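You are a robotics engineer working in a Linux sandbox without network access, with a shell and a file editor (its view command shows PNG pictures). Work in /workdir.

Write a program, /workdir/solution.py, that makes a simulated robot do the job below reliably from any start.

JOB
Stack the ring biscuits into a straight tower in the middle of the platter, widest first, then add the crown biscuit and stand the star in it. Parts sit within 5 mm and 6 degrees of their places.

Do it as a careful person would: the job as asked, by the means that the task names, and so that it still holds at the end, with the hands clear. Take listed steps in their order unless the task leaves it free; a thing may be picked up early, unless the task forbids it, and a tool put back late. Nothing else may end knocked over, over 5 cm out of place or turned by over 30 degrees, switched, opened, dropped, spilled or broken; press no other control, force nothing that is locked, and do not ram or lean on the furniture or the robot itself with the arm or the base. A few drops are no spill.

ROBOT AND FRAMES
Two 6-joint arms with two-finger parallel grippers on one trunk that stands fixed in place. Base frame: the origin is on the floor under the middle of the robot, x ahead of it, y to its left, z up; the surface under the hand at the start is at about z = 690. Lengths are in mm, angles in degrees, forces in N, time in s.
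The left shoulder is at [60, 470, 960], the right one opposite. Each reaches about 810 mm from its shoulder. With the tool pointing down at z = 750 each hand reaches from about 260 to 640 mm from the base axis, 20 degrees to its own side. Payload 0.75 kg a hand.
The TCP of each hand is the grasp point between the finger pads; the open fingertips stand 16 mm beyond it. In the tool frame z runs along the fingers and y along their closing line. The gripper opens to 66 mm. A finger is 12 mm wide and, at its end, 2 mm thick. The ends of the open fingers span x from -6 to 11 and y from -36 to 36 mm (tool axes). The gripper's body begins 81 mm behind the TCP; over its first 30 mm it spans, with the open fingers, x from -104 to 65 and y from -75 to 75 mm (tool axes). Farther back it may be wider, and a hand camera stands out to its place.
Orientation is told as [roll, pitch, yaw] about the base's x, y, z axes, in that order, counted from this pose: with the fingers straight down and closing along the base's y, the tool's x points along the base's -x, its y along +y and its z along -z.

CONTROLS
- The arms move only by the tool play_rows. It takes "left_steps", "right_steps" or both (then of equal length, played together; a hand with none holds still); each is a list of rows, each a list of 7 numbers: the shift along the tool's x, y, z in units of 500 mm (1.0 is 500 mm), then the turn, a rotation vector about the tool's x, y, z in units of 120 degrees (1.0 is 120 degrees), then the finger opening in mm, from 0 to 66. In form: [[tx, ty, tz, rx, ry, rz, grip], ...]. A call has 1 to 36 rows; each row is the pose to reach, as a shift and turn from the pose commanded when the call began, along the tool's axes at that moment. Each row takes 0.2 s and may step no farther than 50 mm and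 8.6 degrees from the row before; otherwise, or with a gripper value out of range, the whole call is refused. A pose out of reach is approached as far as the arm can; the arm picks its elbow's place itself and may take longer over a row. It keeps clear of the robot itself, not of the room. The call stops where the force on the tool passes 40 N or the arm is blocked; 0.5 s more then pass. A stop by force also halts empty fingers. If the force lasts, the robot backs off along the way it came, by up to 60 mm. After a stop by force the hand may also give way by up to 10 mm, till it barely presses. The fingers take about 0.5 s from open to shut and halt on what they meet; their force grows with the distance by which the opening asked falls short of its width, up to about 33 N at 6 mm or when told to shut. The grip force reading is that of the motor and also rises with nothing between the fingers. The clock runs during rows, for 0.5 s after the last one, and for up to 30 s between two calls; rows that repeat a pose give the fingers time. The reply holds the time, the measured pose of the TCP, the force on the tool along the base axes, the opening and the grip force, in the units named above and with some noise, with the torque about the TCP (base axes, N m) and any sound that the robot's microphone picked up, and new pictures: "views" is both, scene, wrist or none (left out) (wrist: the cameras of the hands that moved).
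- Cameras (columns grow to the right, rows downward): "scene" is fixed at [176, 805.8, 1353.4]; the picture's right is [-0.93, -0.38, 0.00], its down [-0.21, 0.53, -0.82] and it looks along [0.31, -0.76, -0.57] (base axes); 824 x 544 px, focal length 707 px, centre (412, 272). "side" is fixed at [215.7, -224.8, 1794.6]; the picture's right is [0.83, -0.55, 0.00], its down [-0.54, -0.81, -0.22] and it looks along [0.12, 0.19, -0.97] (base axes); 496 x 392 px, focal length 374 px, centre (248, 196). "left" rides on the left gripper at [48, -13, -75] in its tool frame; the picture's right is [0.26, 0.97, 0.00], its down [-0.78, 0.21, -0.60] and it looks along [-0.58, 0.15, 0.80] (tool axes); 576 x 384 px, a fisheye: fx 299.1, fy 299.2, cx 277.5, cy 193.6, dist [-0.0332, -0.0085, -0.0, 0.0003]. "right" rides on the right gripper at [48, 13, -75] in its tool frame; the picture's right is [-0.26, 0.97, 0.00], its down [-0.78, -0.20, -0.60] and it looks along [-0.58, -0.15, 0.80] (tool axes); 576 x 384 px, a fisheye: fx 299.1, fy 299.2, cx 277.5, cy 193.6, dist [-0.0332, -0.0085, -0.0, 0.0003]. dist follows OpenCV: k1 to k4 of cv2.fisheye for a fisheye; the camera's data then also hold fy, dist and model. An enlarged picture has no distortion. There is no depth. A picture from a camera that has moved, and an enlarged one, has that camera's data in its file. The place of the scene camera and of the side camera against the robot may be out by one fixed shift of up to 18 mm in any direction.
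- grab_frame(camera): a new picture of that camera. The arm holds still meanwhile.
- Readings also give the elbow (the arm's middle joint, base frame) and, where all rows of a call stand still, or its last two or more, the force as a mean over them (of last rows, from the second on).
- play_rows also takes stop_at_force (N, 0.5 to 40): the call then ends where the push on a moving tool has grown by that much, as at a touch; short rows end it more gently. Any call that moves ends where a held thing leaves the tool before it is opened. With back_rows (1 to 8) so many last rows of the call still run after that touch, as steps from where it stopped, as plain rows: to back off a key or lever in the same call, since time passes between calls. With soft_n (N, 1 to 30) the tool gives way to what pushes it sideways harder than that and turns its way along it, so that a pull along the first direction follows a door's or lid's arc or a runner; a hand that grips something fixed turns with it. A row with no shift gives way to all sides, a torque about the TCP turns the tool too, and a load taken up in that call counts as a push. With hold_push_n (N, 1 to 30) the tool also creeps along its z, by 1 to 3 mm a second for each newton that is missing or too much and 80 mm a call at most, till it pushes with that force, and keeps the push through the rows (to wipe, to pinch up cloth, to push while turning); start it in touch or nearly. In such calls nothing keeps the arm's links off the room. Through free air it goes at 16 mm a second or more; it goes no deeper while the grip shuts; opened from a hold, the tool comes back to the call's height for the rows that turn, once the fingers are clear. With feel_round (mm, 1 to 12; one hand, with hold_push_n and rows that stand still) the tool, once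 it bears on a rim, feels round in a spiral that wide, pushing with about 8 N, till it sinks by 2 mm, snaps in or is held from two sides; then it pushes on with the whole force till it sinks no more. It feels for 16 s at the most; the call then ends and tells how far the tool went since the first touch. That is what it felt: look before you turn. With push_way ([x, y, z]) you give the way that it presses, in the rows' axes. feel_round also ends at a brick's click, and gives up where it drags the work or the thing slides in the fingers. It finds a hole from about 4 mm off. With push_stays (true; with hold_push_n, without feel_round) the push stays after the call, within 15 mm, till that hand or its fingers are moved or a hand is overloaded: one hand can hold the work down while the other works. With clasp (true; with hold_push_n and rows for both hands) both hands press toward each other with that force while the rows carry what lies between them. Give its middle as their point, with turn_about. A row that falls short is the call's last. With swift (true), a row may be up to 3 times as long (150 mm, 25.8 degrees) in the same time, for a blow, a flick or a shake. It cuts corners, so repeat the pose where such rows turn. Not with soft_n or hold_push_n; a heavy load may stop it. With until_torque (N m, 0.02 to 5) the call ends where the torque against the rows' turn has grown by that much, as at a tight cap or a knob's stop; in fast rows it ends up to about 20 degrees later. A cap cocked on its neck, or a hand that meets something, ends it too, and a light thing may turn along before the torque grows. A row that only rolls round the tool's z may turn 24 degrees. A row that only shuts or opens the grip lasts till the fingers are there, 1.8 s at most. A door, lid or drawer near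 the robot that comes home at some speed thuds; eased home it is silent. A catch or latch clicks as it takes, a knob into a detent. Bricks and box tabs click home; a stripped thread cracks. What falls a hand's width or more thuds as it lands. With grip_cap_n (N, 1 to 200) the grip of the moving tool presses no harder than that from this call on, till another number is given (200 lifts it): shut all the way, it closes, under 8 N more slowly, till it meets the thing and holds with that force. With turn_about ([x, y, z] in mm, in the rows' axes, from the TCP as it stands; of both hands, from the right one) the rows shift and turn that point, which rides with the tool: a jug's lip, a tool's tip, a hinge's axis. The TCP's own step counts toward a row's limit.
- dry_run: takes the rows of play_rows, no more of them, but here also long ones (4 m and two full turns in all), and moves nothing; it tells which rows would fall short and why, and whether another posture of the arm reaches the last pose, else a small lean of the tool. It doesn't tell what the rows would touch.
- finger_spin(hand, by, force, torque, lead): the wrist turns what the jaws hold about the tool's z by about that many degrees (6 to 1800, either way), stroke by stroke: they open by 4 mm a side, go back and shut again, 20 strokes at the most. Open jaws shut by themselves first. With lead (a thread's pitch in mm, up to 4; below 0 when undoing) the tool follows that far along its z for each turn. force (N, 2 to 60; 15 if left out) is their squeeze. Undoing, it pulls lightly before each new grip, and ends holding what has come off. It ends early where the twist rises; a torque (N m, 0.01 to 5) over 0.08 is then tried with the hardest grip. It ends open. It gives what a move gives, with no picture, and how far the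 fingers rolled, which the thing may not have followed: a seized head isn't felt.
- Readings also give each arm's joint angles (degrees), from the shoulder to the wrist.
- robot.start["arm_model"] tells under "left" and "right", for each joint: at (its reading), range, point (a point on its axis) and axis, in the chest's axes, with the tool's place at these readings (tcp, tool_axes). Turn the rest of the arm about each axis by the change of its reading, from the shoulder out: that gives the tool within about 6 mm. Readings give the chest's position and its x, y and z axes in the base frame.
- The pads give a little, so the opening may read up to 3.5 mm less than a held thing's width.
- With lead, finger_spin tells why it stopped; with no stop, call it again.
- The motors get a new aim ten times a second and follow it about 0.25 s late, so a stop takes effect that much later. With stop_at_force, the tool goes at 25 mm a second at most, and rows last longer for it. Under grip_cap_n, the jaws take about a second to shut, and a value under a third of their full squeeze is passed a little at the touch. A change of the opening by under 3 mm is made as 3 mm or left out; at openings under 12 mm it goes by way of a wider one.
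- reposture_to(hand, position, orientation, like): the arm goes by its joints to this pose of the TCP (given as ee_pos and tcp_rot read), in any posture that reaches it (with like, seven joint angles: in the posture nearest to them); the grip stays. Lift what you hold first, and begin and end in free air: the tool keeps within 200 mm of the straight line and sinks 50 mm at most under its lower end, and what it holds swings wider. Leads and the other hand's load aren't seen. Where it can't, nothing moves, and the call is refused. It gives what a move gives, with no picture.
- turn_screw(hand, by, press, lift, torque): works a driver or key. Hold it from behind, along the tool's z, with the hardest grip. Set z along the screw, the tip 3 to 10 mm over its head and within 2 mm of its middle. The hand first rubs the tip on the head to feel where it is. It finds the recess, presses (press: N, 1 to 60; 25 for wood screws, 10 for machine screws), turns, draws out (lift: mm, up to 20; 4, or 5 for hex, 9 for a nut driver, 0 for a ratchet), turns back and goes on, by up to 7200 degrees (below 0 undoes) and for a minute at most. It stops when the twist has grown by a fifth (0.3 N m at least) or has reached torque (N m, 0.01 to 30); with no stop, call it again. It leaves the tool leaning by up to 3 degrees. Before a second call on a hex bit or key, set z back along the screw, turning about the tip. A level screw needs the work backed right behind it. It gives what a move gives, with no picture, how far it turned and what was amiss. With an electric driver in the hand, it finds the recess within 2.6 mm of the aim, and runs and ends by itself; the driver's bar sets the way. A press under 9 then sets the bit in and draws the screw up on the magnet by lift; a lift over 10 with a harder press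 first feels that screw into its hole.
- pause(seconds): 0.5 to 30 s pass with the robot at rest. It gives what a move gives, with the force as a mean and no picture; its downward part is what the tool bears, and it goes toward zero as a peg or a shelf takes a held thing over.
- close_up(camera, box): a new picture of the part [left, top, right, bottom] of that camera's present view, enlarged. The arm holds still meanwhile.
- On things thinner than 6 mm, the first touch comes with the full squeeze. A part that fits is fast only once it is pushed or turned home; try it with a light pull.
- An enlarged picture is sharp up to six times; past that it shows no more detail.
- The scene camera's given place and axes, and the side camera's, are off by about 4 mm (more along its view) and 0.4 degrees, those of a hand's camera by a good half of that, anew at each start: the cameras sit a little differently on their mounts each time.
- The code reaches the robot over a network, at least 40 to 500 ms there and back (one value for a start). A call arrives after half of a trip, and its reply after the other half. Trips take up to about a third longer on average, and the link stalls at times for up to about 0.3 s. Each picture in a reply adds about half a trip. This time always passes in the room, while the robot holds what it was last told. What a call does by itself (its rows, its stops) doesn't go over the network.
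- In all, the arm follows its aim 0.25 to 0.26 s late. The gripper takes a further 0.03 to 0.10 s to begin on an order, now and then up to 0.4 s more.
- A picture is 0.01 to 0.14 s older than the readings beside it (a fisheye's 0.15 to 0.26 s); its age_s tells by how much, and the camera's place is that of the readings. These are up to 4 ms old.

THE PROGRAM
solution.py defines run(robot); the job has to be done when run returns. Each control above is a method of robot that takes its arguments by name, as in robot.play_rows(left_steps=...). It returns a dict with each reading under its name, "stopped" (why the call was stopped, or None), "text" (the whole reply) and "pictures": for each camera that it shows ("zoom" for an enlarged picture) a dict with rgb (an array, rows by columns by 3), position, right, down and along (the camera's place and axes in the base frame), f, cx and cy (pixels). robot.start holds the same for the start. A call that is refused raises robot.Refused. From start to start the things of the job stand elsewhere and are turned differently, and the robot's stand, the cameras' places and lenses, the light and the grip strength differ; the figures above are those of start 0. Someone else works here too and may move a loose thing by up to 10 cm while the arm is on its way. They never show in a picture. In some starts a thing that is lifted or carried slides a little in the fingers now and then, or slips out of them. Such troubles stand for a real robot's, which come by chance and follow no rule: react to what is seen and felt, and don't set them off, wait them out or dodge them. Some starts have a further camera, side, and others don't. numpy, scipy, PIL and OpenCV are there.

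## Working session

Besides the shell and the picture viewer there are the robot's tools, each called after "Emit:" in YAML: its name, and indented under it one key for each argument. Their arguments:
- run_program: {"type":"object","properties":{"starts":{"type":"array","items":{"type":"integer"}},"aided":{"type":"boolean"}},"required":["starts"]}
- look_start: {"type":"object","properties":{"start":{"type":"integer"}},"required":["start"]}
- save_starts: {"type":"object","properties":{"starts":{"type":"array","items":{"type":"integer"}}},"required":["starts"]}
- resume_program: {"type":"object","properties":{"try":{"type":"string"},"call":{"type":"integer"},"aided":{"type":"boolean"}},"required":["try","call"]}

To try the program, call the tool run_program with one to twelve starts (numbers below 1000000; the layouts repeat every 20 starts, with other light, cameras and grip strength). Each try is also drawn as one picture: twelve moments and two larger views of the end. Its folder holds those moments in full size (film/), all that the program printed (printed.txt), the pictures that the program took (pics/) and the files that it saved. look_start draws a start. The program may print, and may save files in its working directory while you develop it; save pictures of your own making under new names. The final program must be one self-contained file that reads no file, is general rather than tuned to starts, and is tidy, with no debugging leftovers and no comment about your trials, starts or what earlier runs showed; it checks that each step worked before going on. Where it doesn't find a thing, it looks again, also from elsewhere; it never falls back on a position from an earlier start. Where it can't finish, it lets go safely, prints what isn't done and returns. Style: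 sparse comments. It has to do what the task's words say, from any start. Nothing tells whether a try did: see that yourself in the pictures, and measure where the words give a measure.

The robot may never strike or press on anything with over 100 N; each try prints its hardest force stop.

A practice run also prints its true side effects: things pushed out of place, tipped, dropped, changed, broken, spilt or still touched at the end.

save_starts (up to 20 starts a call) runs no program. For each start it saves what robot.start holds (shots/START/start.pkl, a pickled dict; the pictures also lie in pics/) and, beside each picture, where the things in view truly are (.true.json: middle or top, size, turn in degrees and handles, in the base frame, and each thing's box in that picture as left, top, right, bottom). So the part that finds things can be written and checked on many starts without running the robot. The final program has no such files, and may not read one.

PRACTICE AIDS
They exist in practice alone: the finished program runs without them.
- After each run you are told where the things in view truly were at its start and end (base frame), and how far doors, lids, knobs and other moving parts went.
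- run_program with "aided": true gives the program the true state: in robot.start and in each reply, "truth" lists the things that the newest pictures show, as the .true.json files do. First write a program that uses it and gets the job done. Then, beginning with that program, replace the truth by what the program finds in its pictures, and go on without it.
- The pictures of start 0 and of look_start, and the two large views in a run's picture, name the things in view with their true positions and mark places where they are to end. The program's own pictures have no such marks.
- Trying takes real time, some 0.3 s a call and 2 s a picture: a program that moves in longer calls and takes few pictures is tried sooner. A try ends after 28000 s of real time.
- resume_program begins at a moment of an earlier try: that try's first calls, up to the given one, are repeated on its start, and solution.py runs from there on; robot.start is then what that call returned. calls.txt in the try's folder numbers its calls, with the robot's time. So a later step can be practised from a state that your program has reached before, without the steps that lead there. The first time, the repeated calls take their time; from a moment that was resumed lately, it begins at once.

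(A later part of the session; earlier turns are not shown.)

```bash
cd /workdir; ls; ls runs; wc -l dev/main.py dev/hook.py; cat dev/mk.sh
```

```text
dev
pics
runs
shots
solution.py
start0
002_start7
003_start7
004_start0
004_start12
005_start1
006_start0
007_start0
008_start0
009_start0
010_start0
011_start0
012_start0
 1228 dev/main.py
  204 dev/hook.py
 1432 total
#!/bin/sh
cd /workdir; cat dev/main.py dev/hook.py > solution.py; cp solution.py dev/dbg.py
if [ -n "$1" ]; then echo "RESUME = ('$(ls -d /workdir/runs/$1*)/log.pkl', $2)" >> solution.py; fi
if [ -n "$3" ]; then cat dev/$3 >> solution.py; fi
python -c "import solution"
```

```bash
cd /workdir; sed -n 1,520p dev/main.py
```

```text
"""Stack the ring biscuits on the platter, add the crown and stand the star in it.

Outlines seen by the hand cameras feed one Kalman filter that holds the poses of the parts and
the errors of both arms. Grasps and moves are planned in that corrected frame (mm, radians).
"""
import cv2
import numpy as np
from scipy.ndimage import map_coordinates
from scipy.optimize import least_squares
from scipy.spatial import cKDTree
from scipy.spatial.transform import Rotation

DEG = np.pi / 180
BOARD = 702.0
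STAND_EDGE, STAND_TOP = 186.0, 850.0
REACH = 592.0
OPEN = 66.0
SQUEEZE = 12.0
DOUGH, PALE, RED = range(3)

FINGER_OUTLINE = np.array([[8.35, 11.9, -4], [4.95, 1.5, 16], [4.95, 0.12, 16],
                           [-4.95, 0.12, 16], [-11.55, 1.7, -4]])
FINGER = np.array([[5, 0, 16], [-5, 0, 16], [5, 2, 16], [-5, 2, 16], [7, 7, 6], [-8, 7, 6], [7, 0, 6],
                   [-8, 0, 6], [10, 12, -10], [-14, 12, -10], [22, 18, -35], [-22, 18, -35]], float)
BODY = np.array([[x, y, z] for xs, ys, zs in (
    ((-18, 18), (-75, -38, 0, 38, 75), (-81, -105)), ((35, 63), (-26, 0, 26), (-66, -100)),
    ((-115, -70), (-25, 25), (-98, -150)), ((-30, 45), (-35, 35), (-130, -170, -220)))
    for x in xs for y in ys for z in zs], float)


class Trouble(Exception):
    """A step did not work; the job looks again and retries."""


class Stuck(Exception):
    """The job cannot go on."""


def turn(vector):
    return Rotation.from_rotvec(vector).as_matrix()


def euler(order, *angles):
    angles = np.stack(np.broadcast_arrays(*angles), -1)
    flat = Rotation.from_euler(order, angles.reshape(-1, len(order))).as_matrix()
    return flat.reshape(angles.shape[:-1] + (3, 3))


def frame(rotation=np.eye(3), place=(0, 0, 0)):
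    place = np.asarray(place, float)
    pose = np.zeros(np.broadcast_shapes(rotation.shape[:-2], place.shape[:-1]) + (4, 4))
    pose[..., :3, :3], pose[..., :3, 3], pose[..., 3, 3] = rotation, place, 1
    return pose


def spin(angle):
    return frame(euler('Z', angle))


def nudge(six):
    return frame(turn(six[..., 3:]), six[..., :3])


def raised(pose, height):
    pose = pose.copy()
    pose[..., 2, 3] += height
    return pose


def apply(pose, points):
    return points @ np.swapaxes(pose[..., :3, :3], -1, -2) + pose[..., None, :3, 3]


def difference(a, b):
    """Shift and rotation vector, in base axes, that lead from pose a to pose b."""
    rotation = b[..., :3, :3] @ np.swapaxes(a[..., :3, :3], -1, -2)
    return np.concatenate([b[..., :3, 3] - a[..., :3, 3], Rotation.from_matrix(rotation).as_rotvec()], -1)


def tool_axes(yaw, lean):
    """Fingers down and closing sideways, their tips leaning towards the yaw direction."""
    return euler('ZY', yaw, np.pi - np.asarray(lean))


def circle(radius, height, count=36):
    angle = np.arange(count) * 2 * np.pi / count
    return np.c_[radius * np.cos(angle), radius * np.sin(angle), np.full(count, height)]


def fingers(shape, opening):
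    one = shape + [0, opening / 2, 0]
    return np.vstack([one, one * [1, -1, 1]])


def rounded_box(a, b, radius):
    a, b = a + radius, b + radius
    return np.hypot(np.maximum(a, 0), np.maximum(b, 0)) + np.minimum(np.maximum(a, b), 0) - radius


inv = np.linalg.inv
norm = np.linalg.norm


def warmth(colour):
    return (colour[..., 0] - colour[..., 2]) / (colour[..., 0] + colour[..., 2] + 20)


def redness(colour):
    return (colour[..., 0] - colour[..., 1]) / (colour[..., 0] + colour[..., 1] + 20)


def camera_pose(picture):
    axes = np.c_[picture['right'], picture['down'], picture['along']]
    return frame(Rotation.from_matrix(axes).as_matrix(), picture['position'])


class View:
    """One picture: its colour classes and the outline points between them, as rays."""

    def __init__(self, picture):
        self.focal = np.array([picture['f'], picture.get('fy', picture['f'])])
        self.centre = np.array([picture['cx'], picture['cy']])
        self.dist = picture.get('dist')
        self.image = image = cv2.GaussianBlur(picture['rgb'].astype(np.float32), (0, 0), 0.7)
        red, green, blue = np.moveaxis(image, 2, 0)
        warm, light = warmth(image), image.mean(2)
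        self.blue = (warm < -0.13) & (blue > 50)
        self.level = np.median(light[self.blue]) if self.blue.sum() > 2000 else 125.0
        self.dough = (warm > 0.2) & (green - blue > 0.25 * (red - blue))
        self.red = (redness(image) > 0.31) & ~self.dough
        self.pale = (np.abs(warm) < 0.11) & (light > 1.15 * self.level)
        self.dark = (image.max(2) < 0.62 * self.level) & (np.abs(warm) < 0.15)

        found = []
        spot, normal, inner, outer = self.trace(self.dough, warmth)
        bright = (np.abs(warmth(outer)) < 0.14) & (outer.mean(1) > 0.8 * self.level)
        keep = (warmth(inner) > 0.28) & ((warmth(outer) < -0.12) | bright)
        found += [(spot[keep], normal[keep], DOUGH), (spot[keep & bright], -normal[keep & bright], PALE)]
        spot, normal, inner, outer = self.trace(self.blue, warmth)
        keep = (warmth(inner) < -0.16) & (np.abs(warmth(outer)) < 0.1) & (outer.mean(1) > 0.8 * self.level)
        found.append((spot[keep], -normal[keep], PALE))
        spot, normal, inner, outer = self.trace(self.red, redness)
        gloss = (redness(outer) > 0.08) & (outer[:, 1] - outer[:, 2] < 0.3 * (outer[:, 0] - outer[:, 2]))
        keep = (redness(inner) > 0.36) & (outer.max(1) > 0.65 * self.level) & ~gloss
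        found.append((spot[keep], normal[keep], RED))

        self.spot, normal = np.vstack([f[0] for f in found]), np.vstack([f[1] for f in found])
        self.kind = np.concatenate([np.full(len(f[0]), f[2]) for f in found])
        self.ray = self.rays(self.spot)
        across = self.rays(self.spot + normal) - self.ray
        self.pixel = norm(across, axis=1)
        self.outward = across / self.pixel[:, None]
        self.breadth = np.minimum(self.run(self.spot, normal), self.run(self.spot, -normal)) * self.pixel

    def colours(self, spot, normal, steps):
        line = np.vstack([spot[:, None] + normal[:, None] * steps[:, None], np.zeros((1, len(steps), 2))])
        return cv2.remap(self.image, line[:32000].astype(np.float32), None, cv2.INTER_LINEAR,
                         borderMode=cv2.BORDER_REPLICATE)[:-1]

    def run(self, spot, way):
        """How many pixels one colour lasts beside each point; lines of icing are told by this."""
        steps = np.arange(3.0, 40)
        warm = warmth(self.colours(spot, way, steps))
        changed = np.abs(warm - warm[:, :1]) > 0.17
        return np.where(changed.any(1), steps[changed.argmax(1)], 1e3)

    def trace(self, mask, tone):
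        """Sub-pixel points on the border of a mask, their normals and the colours on both sides."""
        mask = mask.astype(np.uint8)
        lines = [c[:, 0] for c in cv2.findContours(mask, cv2.RETR_LIST, cv2.CHAIN_APPROX_NONE)[0] if len(c) > 20]
        spot = np.vstack(lines + [np.zeros((1, 2), int)])[::2]
        spot = spot[(spot > 5).all(1) & (spot < np.array(mask.shape[::-1]) - 6).all(1)][:7000]
        soft = cv2.GaussianBlur(mask.astype(np.float32), (0, 0), 1.6)
        normal = -np.dstack([cv2.Sobel(soft, -1, 1, 0), cv2.Sobel(soft, -1, 0, 1)])[spot[:, 1], spot[:, 0]]
        normal /= norm(normal, axis=1)[:, None] + 1e-9
        steps = np.arange(-3, 4.6, 0.5)
        colour = self.colours(spot, normal, steps)
        inner, outer = colour[:, :3].mean(1), colour[:, -3:].mean(1)
        side = (tone(colour) - tone((inner + outer) / 2)[:, None]) * np.sign(tone(inner) - tone(outer))[:, None]
        first = np.maximum(np.argmax(side < 0, 1), 1)
        before, after = side[np.arange(len(spot)), [first - 1, first]]
        clean = (before >= 0) & (after < 0) & (np.diff(side < 0).sum(1) == 1) & normal.any(1)
        spot = spot + normal * (steps[first - 1] + 0.5 * before / (before - after + 1e-9))[:, None]
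        return spot[clean], normal[clean], inner[clean], outer[clean]

    def bend(self, angle):
        if self.dist is None:
            return np.tan(angle)
        return angle * (1 + np.polyval([*self.dist[::-1], 0], angle ** 2))

    def rays(self, spots):
        flat = (spots - self.centre) / self.focal
        radius = norm(flat, axis=1) + 1e-9
        angle = np.arctan(radius)
        if self.dist is not None:
            for _ in range(10):
                angle += radius - self.bend(angle)
        return np.c_[flat * (np.sin(angle) / radius)[:, None], np.cos(angle)]

    def project(self, camera, points):
        local = apply(inv(camera), points)
        radius = norm(local[:, :2], axis=1) + 1e-9
        angle = np.minimum(np.arctan2(radius, local[:, 2]), 1.4)
        return self.centre + self.focal * local[:, :2] * (self.bend(angle) / radius)[:, None]

    def sample(self, mask, camera, points):
        column, row = np.round(self.project(camera, points)).astype(int).T
        inside = (column >= 0) & (row >= 0) & (column < mask.shape[1]) & (row < mask.shape[0])
        return mask[row * inside, column * inside] & inside


class Plan:
    """A view seen from straight above, on a level plane, in cells of 2 mm."""
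    CELL = 2.0
    GRID = np.stack(np.meshgrid(np.arange(100, 850, CELL), np.arange(-700, 700, CELL), indexing='ij'), -1)

    def __init__(self, view, camera, height):
        self.points = np.c_[self.GRID.reshape(-1, 2), np.full(self.GRID.size // 2, height)]
        steep = norm(self.points[:, :2] - camera[:2, 3], axis=1) < 2.2 * (camera[2, 3] - height)
        self.spots = view.project(camera, self.points).astype(np.float32)
        self.spots[~steep] = -1

    def layer(self, mask):
        spots = self.spots.reshape(self.GRID.shape)
        return cv2.remap(mask.astype(np.float32), spots, None, cv2.INTER_LINEAR)

    def band(self, layer, inner, outer):
        """Mean of a layer over a circular band round each cell."""
        axis = np.arange(-int(outer / self.CELL), int(outer / self.CELL) + 1) * self.CELL
        radius = np.hypot(*np.meshgrid(axis, axis))
        kernel = ((radius >= inner) & (radius <= outer)).astype(np.float32)
        return cv2.filter2D(layer, -1, kernel / kernel.sum(), borderType=cv2.BORDER_CONSTANT)

    def peaks(self, score, count, least):
        score, found = score.copy(), []
        for _ in range(count):
            cell = np.unravel_index(score.argmax(), score.shape)
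            if score[cell] > least:
                found.append((float(score[cell]), self.GRID[cell]))
            cv2.circle(score, (int(cell[1]), int(cell[0])), 8, -9, -1)
        return found

    def platter_score(self, view):
        return self.band(self.layer(view.pale), 70, 80) * self.band(self.layer(view.blue), 96, 110)


class Part:
    """A round part: a ring with a rounded wall or, with no hole, a disc."""
    STEP = 3.0
    SPINS = np.arange(-180, 180, 10) * DEG

    def __init__(self, name, kinds, hole, radius, height, top_round=1, foot_round=1):
        self.name, self.kinds, self.hole, self.radius, self.half = name, kinds, hole, radius, height / 2
        self.top_round, self.foot_round = top_round, foot_round
        self.size = np.hypot(radius, self.half)
        self.probes = circle(radius - 7.5, self.half - 4)
        self.hull = np.vstack([circle(radius, z, 16) for z in (-self.half, self.half)])
        self.slot = self.axes = self.hand = None
        self.known = self.stacked = False
        self.tries = 0

    def distance(self, points):
        out, z = np.hypot(points[..., 0], points[..., 1]), points[..., 2]
        wall = np.maximum(out - self.radius, self.hole - out) if self.hole else out - self.radius
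        upper = z > min(0, self.half - self.top_round)
        return rounded_box(wall, np.where(upper, z, -z) - self.half, np.where(upper, self.top_round, self.foot_round))

    def graze(self, origin, rays):
        """For each ray: its least distance from the surface, how far out that is, and the normal there."""
        depth = -rays @ origin
        for steps in (np.arange(-self.size, self.size, self.STEP), np.linspace(-0.8, 0.8, 9) * self.STEP):
            trial = np.maximum(depth[:, None] + steps, 20)
            gaps = self.distance(origin + trial[..., None] * rays[:, None])
            depth = trial[np.arange(len(rays)), gaps.argmin(1)]
        near = (origin + depth[:, None] * rays)[:, None]
        normal = self.distance(near + 0.4 * np.eye(3)) - self.distance(near - 0.4 * np.eye(3))
        normal -= rays * (normal * rays).sum(1)[:, None]
        return gaps.min(1), depth, normal / (norm(normal, axis=1)[:, None] + 1e-9)

    def grasps(self):
        """Tool poses in the part's frame, each with the opening to come in with and a cost."""
        found = []
        for lean in np.arange(-25, 36, 5) * DEG:
            axes, slope = tool_axes(0, lean), abs(np.sin(lean))
            ahead, level = 4.5 * np.sin(lean), 2.5 + 5 * slope - self.half
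            if 2 * self.radius < OPEN - 10:
                holds = [(0, min(OPEN, 2 * self.radius + 14))]
            else:
                inner = np.sqrt(self.hole ** 2 - (6.5 + 5 * slope) ** 2)
                play = min(7, 0.28 * self.hole)
                holds = [(s * (inner + self.radius) / 2, self.radius - inner + 2 * play) for s in (1, -1)]
            for aside, opening in holds:
                pose = frame(axes, np.array([ahead, aside, level]) - 16 * axes[:, 2])
                found.append((pose, opening, ((lean / DEG - 8) / 20) ** 2))
        return found


class Star(Part):
    """The star on its collar and stem; x runs across its face and z up from its middle."""
    STEP = 1.2
    SPINS = np.array([0, np.pi])
    SEAT, STEM = 16.0, 28.0

    def __init__(self):
        super().__init__('star', (RED, PALE), 0, 19, 38)
        self.size = self.SEAT + self.STEM + 2
        self.probes = circle(7, 0, 12)[:, [0, 2, 1]]
        self.hull = np.vstack([circle(19, 0, 8)[:, [0, 2, 1]], circle(8, -self.SEAT, 8),
                               [0, 0, -self.SEAT - self.STEM]])

    def distance(self, points):
        x, y, z = np.moveaxis(points, -1, 0)
        angle = np.abs((np.arctan2(x, z) + 36 * DEG) % (72 * DEG) - 36 * DEG)
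        u, v = np.hypot(x, z) * np.sin(angle), np.hypot(x, z) * np.cos(angle) - 18.5
        du, dv = 8.6 * np.sin(36 * DEG), 8.6 * np.cos(36 * DEG) - 18.5
        along = np.clip((u * du + v * dv) / (du * du + dv * dv), 0, 1)
        outline = np.hypot(u - along * du, v - along * dv) * np.sign(v * du - u * dv)
        out = np.hypot(x, y)
        return np.minimum.reduce([rounded_box(outline, np.abs(y) - 3.25, 0),
                                  rounded_box(out - 7.8, np.abs(z + self.SEAT - 2.5) - 2.5, 1),
                                  rounded_box(out - 3, np.abs(z + self.SEAT + self.STEM / 2 - 2) - self.STEM / 2 - 2, 2.9)])

    def grasps(self):
        found = []
        for lean in np.arange(0, 61, 10) * DEG:
            axes = tool_axes(0, lean)
            found.append((frame(axes, -10 * axes[:, 2]), 30, ((lean / DEG - 25) / 15) ** 2))
        return found


class Arm:
    """Kinematics of one arm, and moves that allow for the sag and the friction of its joints."""
    SPREAD = np.r_[np.full(6, 2.5 * DEG), np.full(3, 0.3 * DEG), 7, 7, 7, 0.3 * DEG, 0.3 * DEG, 1e-4,
                   np.full(3, 3.5), np.full(3, 0.3 * DEG), np.full(3, 0.5), np.full(3, 0.15 * DEG)]
    OFFSET, FLEX, BASE, MOUNT, JITTER = slice(0, 6), slice(6, 9), slice(9, 15), slice(15, 21), slice(21, 27)
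    JOINTS = [0, 1, 3, 4, 5, 6]
    SLACK = np.array([0.025, 0.025, 0.03, 0.08, 0.06, 0.15]) * DEG

    def __init__(self, robot, name):
        self.robot, self.name = robot, name
        self.side = 1 if name == 'left' else -1
        self.sign = np.array([-self.side, 1, 1, -self.side, 1, -self.side])
        model = robot.start['arm_model'][name]
        shoulder, elbow, wrist = np.array(model['point'])[[1, 3, 5]]
        self.shoulder = shoulder + robot.start['chest position']
        self.links = norm([elbow - shoulder, wrist - elbow, model['tcp'] - wrist], axis=1)
        self.crank = np.arccos((elbow - shoulder)[2] / self.links[0]) * np.sign((elbow - shoulder)[0])
        self.crank -= model['at'][1] * DEG
        self.limits = np.array(model['range'])[self.JOINTS].T * DEG
        self.errors = self.slot = self.command = None
        self.way, self.trim = np.ones(6), np.zeros((2, 6))
        self.grip, self.load = OPEN, None
        self.read(robot.start)
        self.seen_at, self.lens = self.q, View(robot.start['pictures'][name])
        self.mount = inv(self.reading) @ camera_pose(robot.start['pictures'][name])
        self.eye = self.mount.copy()

    def read(self, reply):
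        axes = Rotation.from_euler('xyz', reply[self.name + '_tcp_rot'], degrees=True).as_matrix()
        self.reading = frame(axes @ tool_axes(0, 0), reply[self.name + '_ee_pos'])
        self.opening = reply[self.name + '_opening']
        q = np.array(reply[self.name + '_joint angles'])[self.JOINTS] * DEG * self.sign
        weight = np.r_[np.full(3, 1 / 0.12), np.full(3, 1 / (0.05 * DEG))]
        pose = self.forward(q)
        slope = difference(pose, self.forward(q + 1e-5 * np.eye(6))).T / 1e-5 * weight[:, None]
        miss = difference(pose, self.reading) * weight
        self.q = q + np.linalg.solve(slope.T @ slope + np.eye(6) / (0.04 * DEG) ** 2, slope.T @ miss)

    def points(self, q):
        """Elbow, wrist and tool axes."""
        q = np.moveaxis(q, -1, 0)
        elbow = self.shoulder + self.links[0] * euler('ZY', q[0], q[1] + self.crank)[..., 2]
        forearm = euler('ZY', q[0], q[1] + q[2])
        return elbow, elbow + self.links[1] * forearm[..., 2], forearm @ euler('ZYZ', *q[3:])

    def forward(self, q):
        _, wrist, axes = self.points(q)
        return frame(axes, wrist + self.links[2] * axes[..., 2])

    def backward(self, pose):
        upper, lower, hand = self.links
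        x, y, z = np.moveaxis(pose[..., :3, 3] - hand * pose[..., :3, 2] - self.shoulder, -1, 0)
        bend = np.arccos(np.clip((x * x + y * y + z * z - upper ** 2 - lower ** 2) / (2 * upper * lower), -1, 0.975))
        rise = np.arctan2(np.hypot(x, y), z) - np.arctan2(lower * np.sin(bend), upper + lower * np.cos(bend))
        yaw = np.arctan2(y, x)
        w = np.swapaxes(euler('ZY', yaw, rise + bend), -1, -2) @ pose[..., :3, :3]
        return np.stack([yaw, rise - self.crank, bend + self.crank, np.arctan2(w[..., 1, 2], w[..., 0, 2]),
                         np.arccos(np.clip(w[..., 2, 2], -1, 1)), np.arctan2(w[..., 2, 1], -w[..., 2, 0])], -1)

    def weight(self, q):
        """Gravity load on each joint, in rough units."""
        elbow, wrist, axes = self.points(q)
        ahead = np.stack([np.cos(q[..., 0]), np.sin(q[..., 0]), 0 * q[..., 0]], -1)
        upper, lower, hand = [(v * ahead).sum(-1) / 300 for v in
                              (elbow - self.shoulder, wrist - elbow, self.links[2] * axes[..., 2])]
        none = 0 * upper
        return np.stack([none, 1.4 * upper + lower + 0.2 * hand, lower + 0.2 * hand, none, hand, none], -1)

    def bias(self, q, errors):
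        flex = np.zeros(errors.shape[:-1] + (6,))
        flex[..., [1, 2, 4]] = errors[..., self.FLEX]
        return errors[..., self.OFFSET] + flex * self.weight(q)

    def ends(self, errors):
        base = frame(place=self.shoulder) @ nudge(errors[..., self.BASE]) @ frame(place=-self.shoulder)
        return base, self.mount @ nudge(errors[..., self.MOUNT]) @ nudge(errors[..., self.JITTER])

    def camera(self, q=None, errors=None):
        q, errors = self.q if q is None else q, self.errors if errors is None else errors
        base, mount = self.ends(errors)
        return base @ self.forward(q + self.bias(q, errors)) @ mount

    def tool(self, q=None):
        """The true pose of the fingers."""
        return self.camera(q) @ inv(self.eye)

    def solve(self, pose):
        base, mount = self.ends(self.errors)
        q = self.backward(inv(base) @ pose @ self.eye @ inv(mount))
        return q - self.bias(q - self.errors[self.OFFSET], self.errors)

    def strain(self, q):
        """Cost of postures; infinite beyond reach and near the joints' limits."""
        span = norm(self.points(q + self.errors[self.OFFSET])[1] - self.shoulder, axis=-1)
        within = ((q > self.limits[0] + 6 * DEG) & (q < self.limits[1] - 6 * DEG)).all(-1)
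        cost = (np.maximum(span - 560, 0) / 30) ** 2 + (q[..., 5] / 2) ** 2 + (q[..., 3] / 1.5) ** 2
        return np.where(within & (span < REACH) & (q[..., 4] > 15 * DEG), cost, np.inf)

    def anchor(self):
        """Give an absolute command, so that later relative rows start from a known pose."""
        pose = self.forward(self.q - 0.62 * DEG * self.weight(self.q))
        angles = Rotation.from_matrix(pose[:3, :3] @ tool_axes(0, 0)).as_euler('xyz', degrees=True)
        self.command = pose
        try:
            self.read(self.robot.reposture_to(hand=self.name, position=pose[:3, 3].tolist(),
                                              orientation=angles.tolist()))
        except self.robot.Refused:
            return False
        return True

    def send(self, poses, **options):
        even, last = [], self.command
        for pose in poses:
            step = difference(last, pose)
            count = int(max(norm(step[:3]) / 48, norm(step[3:]) / (8.2 * DEG))) + 1
            even += [frame(turn(step[3:] * s) @ last[:3, :3], last[:3, 3] + step[:3] * s)
                     for s in np.arange(1, count + 1) / count]
            last = pose
        for first in range(0, len(even), 36):
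            batch = np.array(even[first:first + 36])
            steps = difference(np.eye(4), inv(self.command) @ batch) / np.repeat([500, 120 * DEG], 3)
            rows = np.c_[steps, np.full(len(steps), self.grip)].tolist()
            reply = self.robot.play_rows(**{self.name + '_steps': rows}, **options)
            self.command = batch[-1]
            self.read(reply)
            if reply['stopped']:
                self.command = self.forward(self.q - 0.62 * DEG * self.weight(self.q))
                raise Trouble(f"the {self.name} arm stopped: {reply['stopped']}")
        return reply

    def follow(self, path, learn=0.3):
        """Play joint angles, each led by the friction it has to overcome."""
        weight = self.weight(path)
        band = np.array([0.22, 0.26, 0.42, 0.15, 0.12, 0.2]) + weight * [0, 0.2, 0, 0, 0, 0]
        last, asked, aims = self.q, np.zeros(6, bool), []
        for q, load, width in zip(path, weight, band):
            moves = np.abs(q - last) > self.SLACK
            self.way = np.where(moves, np.sign(q - last), self.way)
            last, asked = np.where(moves, q, last), asked | moves
            edge = (self.way > 0).astype(int), np.arange(6)
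            aims.append(q - 0.62 * DEG * load + self.way * (width * DEG + self.trim[edge]))
        before = self.q
        self.send(self.forward(np.array(aims + aims[-1:])))
        short = (path[-1] - self.q) * self.way
        stuck = (np.abs(self.q - before) < self.SLACK) & (short > self.SLACK)
        self.trim[edge] += asked * learn * (np.clip(short, -0.4 * DEG, 0.4 * DEG) + stuck * 0.06 * DEG)
        self.trim = np.clip(self.trim, -0.4 * DEG, 0.6 * DEG)

    def glide(self, pose, pace=8.0):
        """A straight move of the true tool that slows towards its end."""
        start = self.tool()
        step = difference(start, pose)
        count = int(1.6 * max(norm(step[:3]) / pace, norm(step[3:]) / (0.25 * pace * DEG))) + 2
        share = np.sin(np.arange(1, count + 1) / count * np.pi / 2)[:, None] ** 1.5
        self.follow(self.solve(frame(turn(share * step[3:]) @ start[:3, :3], start[:3, 3] + share * step[:3])), 0.6)

    def miss(self, pose):
        step = difference(self.tool(), pose)
        return max(norm(step[:3]), 50 * norm(step[3:]))

    def settle(self, pose, within=0.6, tries=6):
        for _ in range(tries):
            if self.miss(pose) < within:
                break
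            self.follow(self.solve(pose)[None], 0.8)
        return self.miss(pose)

        self.grip = opening
        self.send([self.command] * 3, grip_cap_n=SQUEEZE)


class World:
    """Kalman filter over the errors of the arms and the poses of the parts."""

    def __init__(self, arms):
        self.arms = arms
        self.platter = Part('platter', (PALE,), 0, 84.7, 12, 2.5, 2.5)
        self.holder = Part('holder', (DOUGH,), 0, 16, 32)
        self.biscuits = [Part(f'ring {n + 1}', (DOUGH,), 52.05 - 4 * n, 66.95 - 4 * n, 13, 4.2, 4.2) for n in range(11)]
        self.biscuits.append(Part('crown', (DOUGH,), 0, 23.2, 18, 11.5, 4))
        self.star = Star()
        self.parts = parts = [self.platter, *self.biscuits, self.star, self.holder]
        size = len(Arm.SPREAD)
        self.x = np.zeros(size * len(arms) + 6 * len(parts))
        self.cover = np.diag(np.r_[np.tile(Arm.SPREAD, len(arms)), np.ones(6 * len(parts))] ** 2)
        for n, arm in enumerate(arms):
            arm.slot = np.arange(n * size, (n + 1) * size)
            arm.errors = self.x[n * size:(n + 1) * size]
        for n, part in enumerate(parts):
```

```bash
cd /workdir; sed -n 520,860p dev/main.py
```

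```text
        for n, part in enumerate(parts):
            part.slot, part.axes = size * len(arms) + 6 * n + np.arange(6), np.eye(3)

    def known(self):
        return [part for part in self.parts if part.known]

    def grip(self, part):
        """The filter's own pose of a part: in the tool's frame while it is held."""
        return nudge(self.x[part.slot]) @ frame(part.axes)

    def pose(self, part):
        return part.hand.tool() @ self.grip(part) if part.hand else self.grip(part)

    def reset(self, slot, value, spread):
        self.x[slot] = value
        self.cover[slot] = self.cover[:, slot] = 0
        self.cover[slot, slot] = np.square(spread)

    def put(self, part, pose, across, height=0.2, tilt=0.3, yaw=0.3):
        part.axes, part.known = pose[:3, :3].copy(), True
        self.reset(part.slot, np.r_[pose[:3, 3], 0, 0, 0], [across, across, height, tilt * DEG, tilt * DEG, yaw * DEG])

    def loosen(self, part, across, height=0, tilt=0):
        """Allow that a part has shifted; a held one turns about the fingertips."""
        spread = np.diag([across, across, height] + [tilt * DEG] * 3)
        if part.hand:
            spread[:3, 3:] = np.cross(spread[3:, 3:], self.x[part.slot[:3]] - [0, 0, 12]).T
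        self.cover[np.ix_(part.slot, part.slot)] += spread @ spread.T

    def age(self):
        """What the arm model leaves unexplained fades as an arm moves on."""
        for arm in self.arms:
            slot = arm.slot[Arm.JITTER]
            kept = 0.97 * np.exp(-np.abs(arm.q - arm.seen_at).max() / (25 * DEG))
            self.x[slot] *= kept
            self.cover[slot] *= kept
            self.cover[:, slot] *= kept
            self.cover[slot, slot] += (1 - kept ** 2) * Arm.SPREAD[Arm.JITTER] ** 2
            self.cover[arm.slot[:6], arm.slot[:6]] += (1 - kept) * (0.01 * DEG) ** 2
            arm.seen_at = arm.q

    def pin(self, slot):
        """Take the present values as exact; this fixes the free origin of the frame."""
        gain = self.cover[:, slot] @ inv(self.cover[np.ix_(slot, slot)] * 1.0001)
        self.cover -= gain @ self.cover[slot]

    def match(self, view, camera, parts, usable, margin):
        """Give each outline point to the part whose surface its ray passes most closely."""
        rays = view.ray @ camera[:3, :3].T
        owner, gap = np.full(len(rays), -1), np.full(len(rays), 1e3)
        depth, normal = np.full(len(rays), 100.0), np.zeros_like(rays)
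        for n, part in enumerate(parts):
            pose = self.pose(part)
            offset = pose[:3, 3] - camera[:3, 3]
            ahead = rays @ offset
            near = np.flatnonzero(usable & np.isin(view.kind, part.kinds) & (ahead > -part.size)
                                  & (offset @ offset - ahead ** 2 < (part.size + margin) ** 2))
            if len(near):
                g, d, u = part.graze(-offset @ pose[:3, :3], rays[near] @ pose[:3, :3])
                better = (g < gap[near]) & (view.breadth[near] * d > 2.5)
                near = near[better]
                owner[near], gap[near], depth[near], normal[near] = n, g[better], d[better], u[better] @ pose[:3, :3].T
        agrees = (normal * (view.outward @ camera[:3, :3].T)).sum(1) > 0.4
        return owner, gap, depth, normal, agrees

    def motion(self, arm, offset=np.eye(4)):
        """How a frame that rides with an arm's camera moves with the filter's state."""
        slope = np.zeros((6, len(self.x)))
        shifted = arm.camera(errors=arm.errors + 1e-5 * np.eye(len(arm.errors)))
        slope[:, arm.slot] = difference(arm.camera() @ offset, shifted @ offset).T / 1e-5
        return slope

    def part_motion(self, part):
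        arm = part.hand
        slope = self.motion(arm, inv(arm.eye) @ self.grip(part)) if arm else np.zeros((6, len(self.x)))
        slope[:, part.slot] = np.kron(np.eye(2), arm.tool()[:3, :3] if arm else np.eye(3))
        return slope

    def fit(self, view, arm, parts, usable=True):
        """Iterated, robust filter update from one view."""
        prior, cover, size = self.x.copy(), self.cover, len(self.x)
        margin = 50.0
        for stage in range(14):
            camera = arm.camera()
            if stage % 4 == 0:
                own_motion = self.motion(arm)
                motions = [np.vstack([own_motion, -self.part_motion(part)]) for part in parts]
            owner, gap, depth, normal, agrees = self.match(view, camera, parts, usable, margin)
            lever = depth[:, None] * (view.ray @ camera[:3, :3].T)
            information, pull, widest = np.zeros((size, size)), np.zeros(size), 0
            for n, (part, motion) in enumerate(zip(parts, motions)):
                own = (owner == n) & agrees
                if not own.any():
                    continue
                u, reach = normal[own], lever[own] + camera[:3, 3] - self.pose(part)[:3, 3]
                slope = np.c_[u, np.cross(lever[own], u), u, np.cross(reach, u)]
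                doubt = ((slope @ (motion @ cover @ motion.T)) * slope).sum(1)
                doubt = np.minimum(2 * doubt, 30 ** 2) * 0.45 ** stage
                pixel = view.pixel[own] * depth[own]
                scale = 0.9 ** 2 + pixel ** 2 + doubt
                weight = np.minimum(pixel, 1) / 6 / (0.35 ** 2 + (0.5 * pixel) ** 2 + doubt / 20)
                weight /= (1 + gap[own] ** 2 / scale) ** 2
                information += motion.T @ (slope.T @ (slope * weight[:, None])) @ motion
                pull -= motion.T @ (slope.T @ (weight * gap[own]))
                widest = max(widest, scale.max())
            margin = 4 + 3 * np.sqrt(widest)
            after = np.linalg.solve(np.eye(size) + cover @ information, cover)
            step = prior + after @ (pull + information @ (self.x - prior)) - self.x
            self.x += step
            if widest < 9 and stage > 4 and np.abs(step).max() < 0.03:
                break
        self.cover = (after + after.T) / 2

    def support(self, view, arm, part, usable=True):
        """Outline length that agrees with a part, its share of what lies near it, and how far round it goes."""
        camera = arm.camera()
        others = [p for p in self.known() if p is not part]
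        owner, gap, depth, _, agrees = self.match(view, camera, [part, *others], usable, 7)
        pixel = view.pixel * depth
        near = (owner == 0) & (gap < 6)
        good = near & agrees & (np.abs(gap) < 1.0 + pixel)
        local = apply(inv(self.pose(part)) @ camera, view.ray[good] * depth[good, None])
        sectors = np.unique(np.floor(np.arctan2(local[:, 1], local[:, 0]) / (20 * DEG)))
        return 2 * pixel[good].sum(), pixel[good].sum() / (pixel[near].sum() + 1e-6), len(sectors) / 18

    def denied(self, view, arm, part):
        """Whether the picture shows bare ground where the part is taken to be."""
        camera, pose = arm.camera(), self.pose(part)
        if part is self.holder or norm(pose[:3, 3] - camera[:3, 3]) > 420:
            return False
        there = (view.dough, view.pale, view.red)[part.kinds[0]]
        bare = view.blue if part is self.platter else view.blue | view.pale
        probes = apply(pose, part.probes)
        hits, misses = view.sample(there, camera, probes).sum(), view.sample(bare, camera, probes).sum()
        return misses >= 6 and misses > (0.6 if part.stacked else 0.3) * hits

    def test(self, view, arm, part, guess, spread, usable):
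        """Fit a guess without keeping it; gives the pose that it led to and its support."""
        saved = self.x.copy(), self.cover.copy(), part.axes, part.known
        self.put(part, guess, *spread)
        self.fit(view, arm, [part], usable)
        pose, support = self.pose(part), self.support(view, arm, part, usable)
        if self.denied(view, arm, part):
            support = 0, 0, 0
        self.x[:], self.cover, part.axes, part.known = saved
        return pose, *support

    def search_platter(self, view, arm):
        plan = Plan(view, arm.camera(), BOARD + 10)
        for _, place in plan.peaks(plan.platter_score(view), 1, 0.15):
            pose, _, share, around = self.test(view, arm, self.platter, frame(place=[*place, BOARD + 6]), (6,), True)
            if share > 0.7 and around > 0.45:
                shift = np.r_[(pose - self.pose(self.platter))[:2, 3], 0]
                for part in [self.platter] + [p for p in self.parts if p.stacked]:
                    yield part, frame(place=shift) @ self.pose(part), (3, 0.2, 0.2)

    def search_biscuits(self, view, arm, missing):
        """Look among the outline points that nothing known explains: for flat ones, then for tilted ones."""
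        camera = arm.camera()
        free = self.match(view, camera, self.known(), True, 4)[1] > 2.5
        plan = Plan(view, camera, BOARD + 7)
        dough, bare = plan.layer(view.dough), plan.layer(view.blue | view.pale)
        for part in self.biscuits:
            if part.known and not part.hand and not part.stacked:
                dough[part.distance(apply(inv(self.pose(part)), plan.points)).reshape(dough.shape) < 3] = 0
        guesses = []
        for part in missing:
            score = plan.band(dough - bare, part.hole + 1, part.radius - 1)
            score += 0.5 * plan.band(bare - dough, part.radius + 3, part.radius + 9)
            score += 0.5 * (plan.band(bare - dough, part.hole - 9, part.hole - 3) if part.hole else score / 2)
            guesses += [(value, place, part) for value, place in plan.peaks(score, 2, 0.6)]
        for spread in ((4, 0.2, 0.3), (8, 6, 15)):
            for _, place, part in sorted(guesses, key=lambda guess: -guess[0]):
                if part.known:
                    continue
                guess = frame(place=[*place, BOARD + part.half])
                pose, _, share, around = self.test(view, arm, part, guess, spread, free)
                lowest = apply(pose, part.hull)[:, 2].min()
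                fits = around > 0.6 if spread[2] < 1 else around > 0.75 and BOARD - 17 < lowest < BOARD + 2
                if fits and share > 0.75:
                    yield part, pose, spread
                    free &= self.match(view, camera, [part], True, 4)[1] > 2.5

    def search_star(self, view, arm):
        camera, tests = arm.camera(), []
        plan = Plan(view, camera, BOARD + 48)
        for _, place in plan.peaks(plan.band(plan.layer(view.red), 0, 14), 1, 0.2):
            if norm(place - camera[:2, 3]) < 220:
                tests += [self.test(view, arm, self.star, frame(euler('Z', yaw * DEG), [*place, BOARD + 48]),
                                    (6, 0.3, 0.5, 25), True) for yaw in (0, 45, 90, 135)]
        if tests:
            pose, length, share, _ = max(tests, key=lambda test: test[1])
            if length > 60 and share > 0.7:
                yield self.star, pose, (3, 0.3, 0.5, 10)
                yield self.holder, frame(place=[*pose[:2, 3], BOARD + 16]), (1,)

    def search(self, view, arm):
        if not self.platter.known:
            yield from self.search_platter(view, arm)
        missing = [part for part in self.biscuits if not part.known]
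        if missing:
            yield from self.search_biscuits(view, arm, missing)
        if not self.star.known:
            yield from self.search_star(view, arm)

    def observe(self, view, arm, only=None):
        """Update from a hand camera's view; unless only some parts count, drop what has gone and look for it."""
        self.age()
        x, cover = self.x.copy(), self.cover.copy()
        self.fit(view, arm, [p for p in self.known() if only is None or p in only])
        if only:
            return
        gone = [p for p in self.known() if not p.hand and self.denied(view, arm, p)]
        for part in gone:
            if not (part.stacked and not self.platter.known):
                part.known = part.stacked = False
        found = []
        for part, pose, spread in self.search(view, arm):
            self.put(part, pose, *spread)
            found.append((part, pose, spread))
        if gone or found:
            self.x[:], self.cover = x, cover
            for part, pose, spread in found:
                self.put(part, pose, *spread)
            self.fit(view, arm, self.known())


class Job:
    def __init__(self, robot):
        self.robot = robot
        self.arms = [Arm(robot, 'left'), Arm(robot, 'right')]
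        self.world = World(self.arms)
        self.platter, self.star, self.holder = self.world.platter, self.world.star, self.world.holder
        self.crown = self.world.biscuits[-1]
        self.order = [*self.world.biscuits, self.star]
        self.blue = np.zeros(Plan.GRID.shape[:2], np.float32)
        self.board = self.facing = None
        self.parked = set()

    # Keeping clear

    def floor(self, points, margin):
        """Height of whatever stands under the points, or within a margin of them."""
        x, y = points[..., 0], points[..., 1]
        height = np.where(x < STAND_EDGE, STAND_TOP, BOARD)
        if self.board is not None:
            leaflet = np.minimum(BOARD + 2 * (x + margin - self.board[1, 0] - 16), 960)
            beside = np.abs(y - self.board[:, 1].mean()) < 260 + margin
            height = np.where(beside, np.maximum(height, leaflet), height)
        for part in self.world.known():
            if not part.hand:
                pose = self.world.pose(part)
                over = np.hypot(x - pose[0, 3], y - pose[1, 3]) < part.radius + margin
                height = np.where(over, np.maximum(height, apply(pose, part.hull)[:, 2].max()), height)
        return height

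    def cost(self, arm, poses, opening, part=None, play=1.2):
        """Cost of standing at these tool poses; infinite where the arm cannot or would touch something."""
        q = arm.solve(poses)
        cost = arm.strain(q)
        fine = np.isfinite(cost)
        if not fine.any():
            return cost
        poses, q = poses[fine], q[fine]
        body = apply(poses, BODY)
        room = (body[..., 2] - self.floor(body, 18)).min(-1)
        edge = np.minimum(body[..., 0], apply(arm.forward(q), BODY)[..., 0])
        edge = np.where(body[..., 2] < STAND_TOP + 70, edge, 1e3).min(-1) - STAND_EDGE
        tips = apply(poses, fingers(FINGER, opening))
        free = np.minimum(tips[..., 2] - BOARD + 2, tips[..., 0] - STAND_EDGE).min(-1)
        tips = np.concatenate([tips, tips + [0, 0, 12], tips + [0, 0, 30]], -2)
        for other in self.world.known():
            pose = self.world.pose(other)
            near = norm(poses[:, :3, 3] - pose[:3, 3], axis=1).min() < other.size + 90
            if near and other is not part and not other.hand:
                free = np.minimum(free, other.distance(apply(inv(pose), tips)).min(-1))
        tight = np.maximum(1 - room / 35, 0) * 2 + np.maximum(1 - edge / 20, 0) * 2 + np.maximum(1 - free / 4, 0) * 3
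        cost[fine] += np.where((room > 12) & (edge > 4) & (free > play), tight, np.inf)
        return cost

    def travel(self, arm, pose):
        """Move through the joints to a pose, rising wherever something is in the way."""
        self.parked.discard(arm)
        goal = arm.solve(pose)
        path = arm.tool(np.linspace(arm.q, goal, 50))
        shape = np.vstack([BODY, fingers(FINGER, max(arm.grip, arm.opening))])
        if arm.load:
            shape = np.vstack([shape, apply(self.world.grip(arm.load), arm.load.hull)])
        points = apply(path, shape)
        lift = np.maximum(self.floor(points, 16) + 18 - points[..., 2], 0).max(1)
        run = np.r_[0, np.cumsum(norm(np.diff(points[..., :2], axis=0), axis=-1).max(1))]
        lift = (lift - 1.5 * np.maximum(np.abs(run[:, None] - run) - 8, 0)).max(1)
        route = np.vstack([arm.q, arm.solve(raised(path, lift)), goal])
        steps = difference(arm.tool(route[:-1]), arm.tool(route[1:]))
        pace = 20 if arm.load else 30
        rows = np.maximum(norm(steps[:, :3], axis=1) / pace, norm(steps[:, 3:], axis=1) / (0.2 * pace * DEG))
        rows = np.r_[0, np.cumsum(rows + 1e-6)]
        count = int(rows[-1]) + 4
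        speed = np.minimum(np.minimum(np.arange(1, count + 1), np.arange(count, 0, -1) * 0.6) / 2, 1)
        at = np.cumsum(speed) / speed.sum() * rows[-1]
        arm.follow(np.stack([np.interp(at, rows, joint) for joint in route.T], -1))
        if arm.miss(pose) > 15:
            raise Trouble(f'the {arm.name} arm fell short')

    def park(self, arm):
        if arm not in self.parked:
            self.travel(arm, frame(tool_axes(0, 0), [350, arm.side * 450, 980]))
            self.parked.add(arm)

    def use(self, arm):
        self.park(self.arms[arm is self.arms[0]])

    # Looking

    def grab(self, arm):
        return View(self.robot.grab_frame(camera=arm.name)['pictures'][arm.name])

    def look(self, arm, only=None):
        view = self.grab(arm)
        self.world.observe(view, arm, only)
        return view

    def peer(self, arm, parts):
        """Look at an enlarged picture of the star and of what lies under it."""
        camera, point = arm.camera(), self.world.pose(self.star)[:3] @ [0, 0, -22, 1]
        size = np.array(arm.lens.image.shape[1::-1])
        half = np.clip(50 * arm.lens.focal[0] / norm(point - camera[:3, 3]), 48, size.min() / 2)
        spot = np.clip(arm.lens.project(camera, point[None])[0], half, size - half)
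        box = np.r_[spot - half, spot + half].astype(int).tolist()
        view = View(self.robot.close_up(camera=arm.name, box=box)['pictures']['zoom'])
        self.world.observe(view, arm, parts)
        return view

    def aim(self, arm, point, distance, lean=0, aside=0, beside=None):
        """Bring the hand camera to look at a point, from about the wished distance and direction."""
        bearing = np.arctan2(*(point - arm.shoulder)[1::-1])
        yaws, leans, spans = np.meshgrid(np.arange(-90, 91, 15), np.arange(-20, 41, 10), [1, 1.25, 1.6])
        yaws, leans, spans = yaws.ravel(), leans.ravel(), spans.ravel()
        sight = arm.eye[:3, 3] + distance * spans[:, None] * np.array([-0.36, 0.13 * arm.side, 0.92])
        poses = frame(tool_axes(bearing + yaws * DEG, leans * DEG), point) @ frame(place=-sight)
        cost = self.cost(arm, raised(poses, -15), OPEN) + arm.strain(arm.solve(poses))
```

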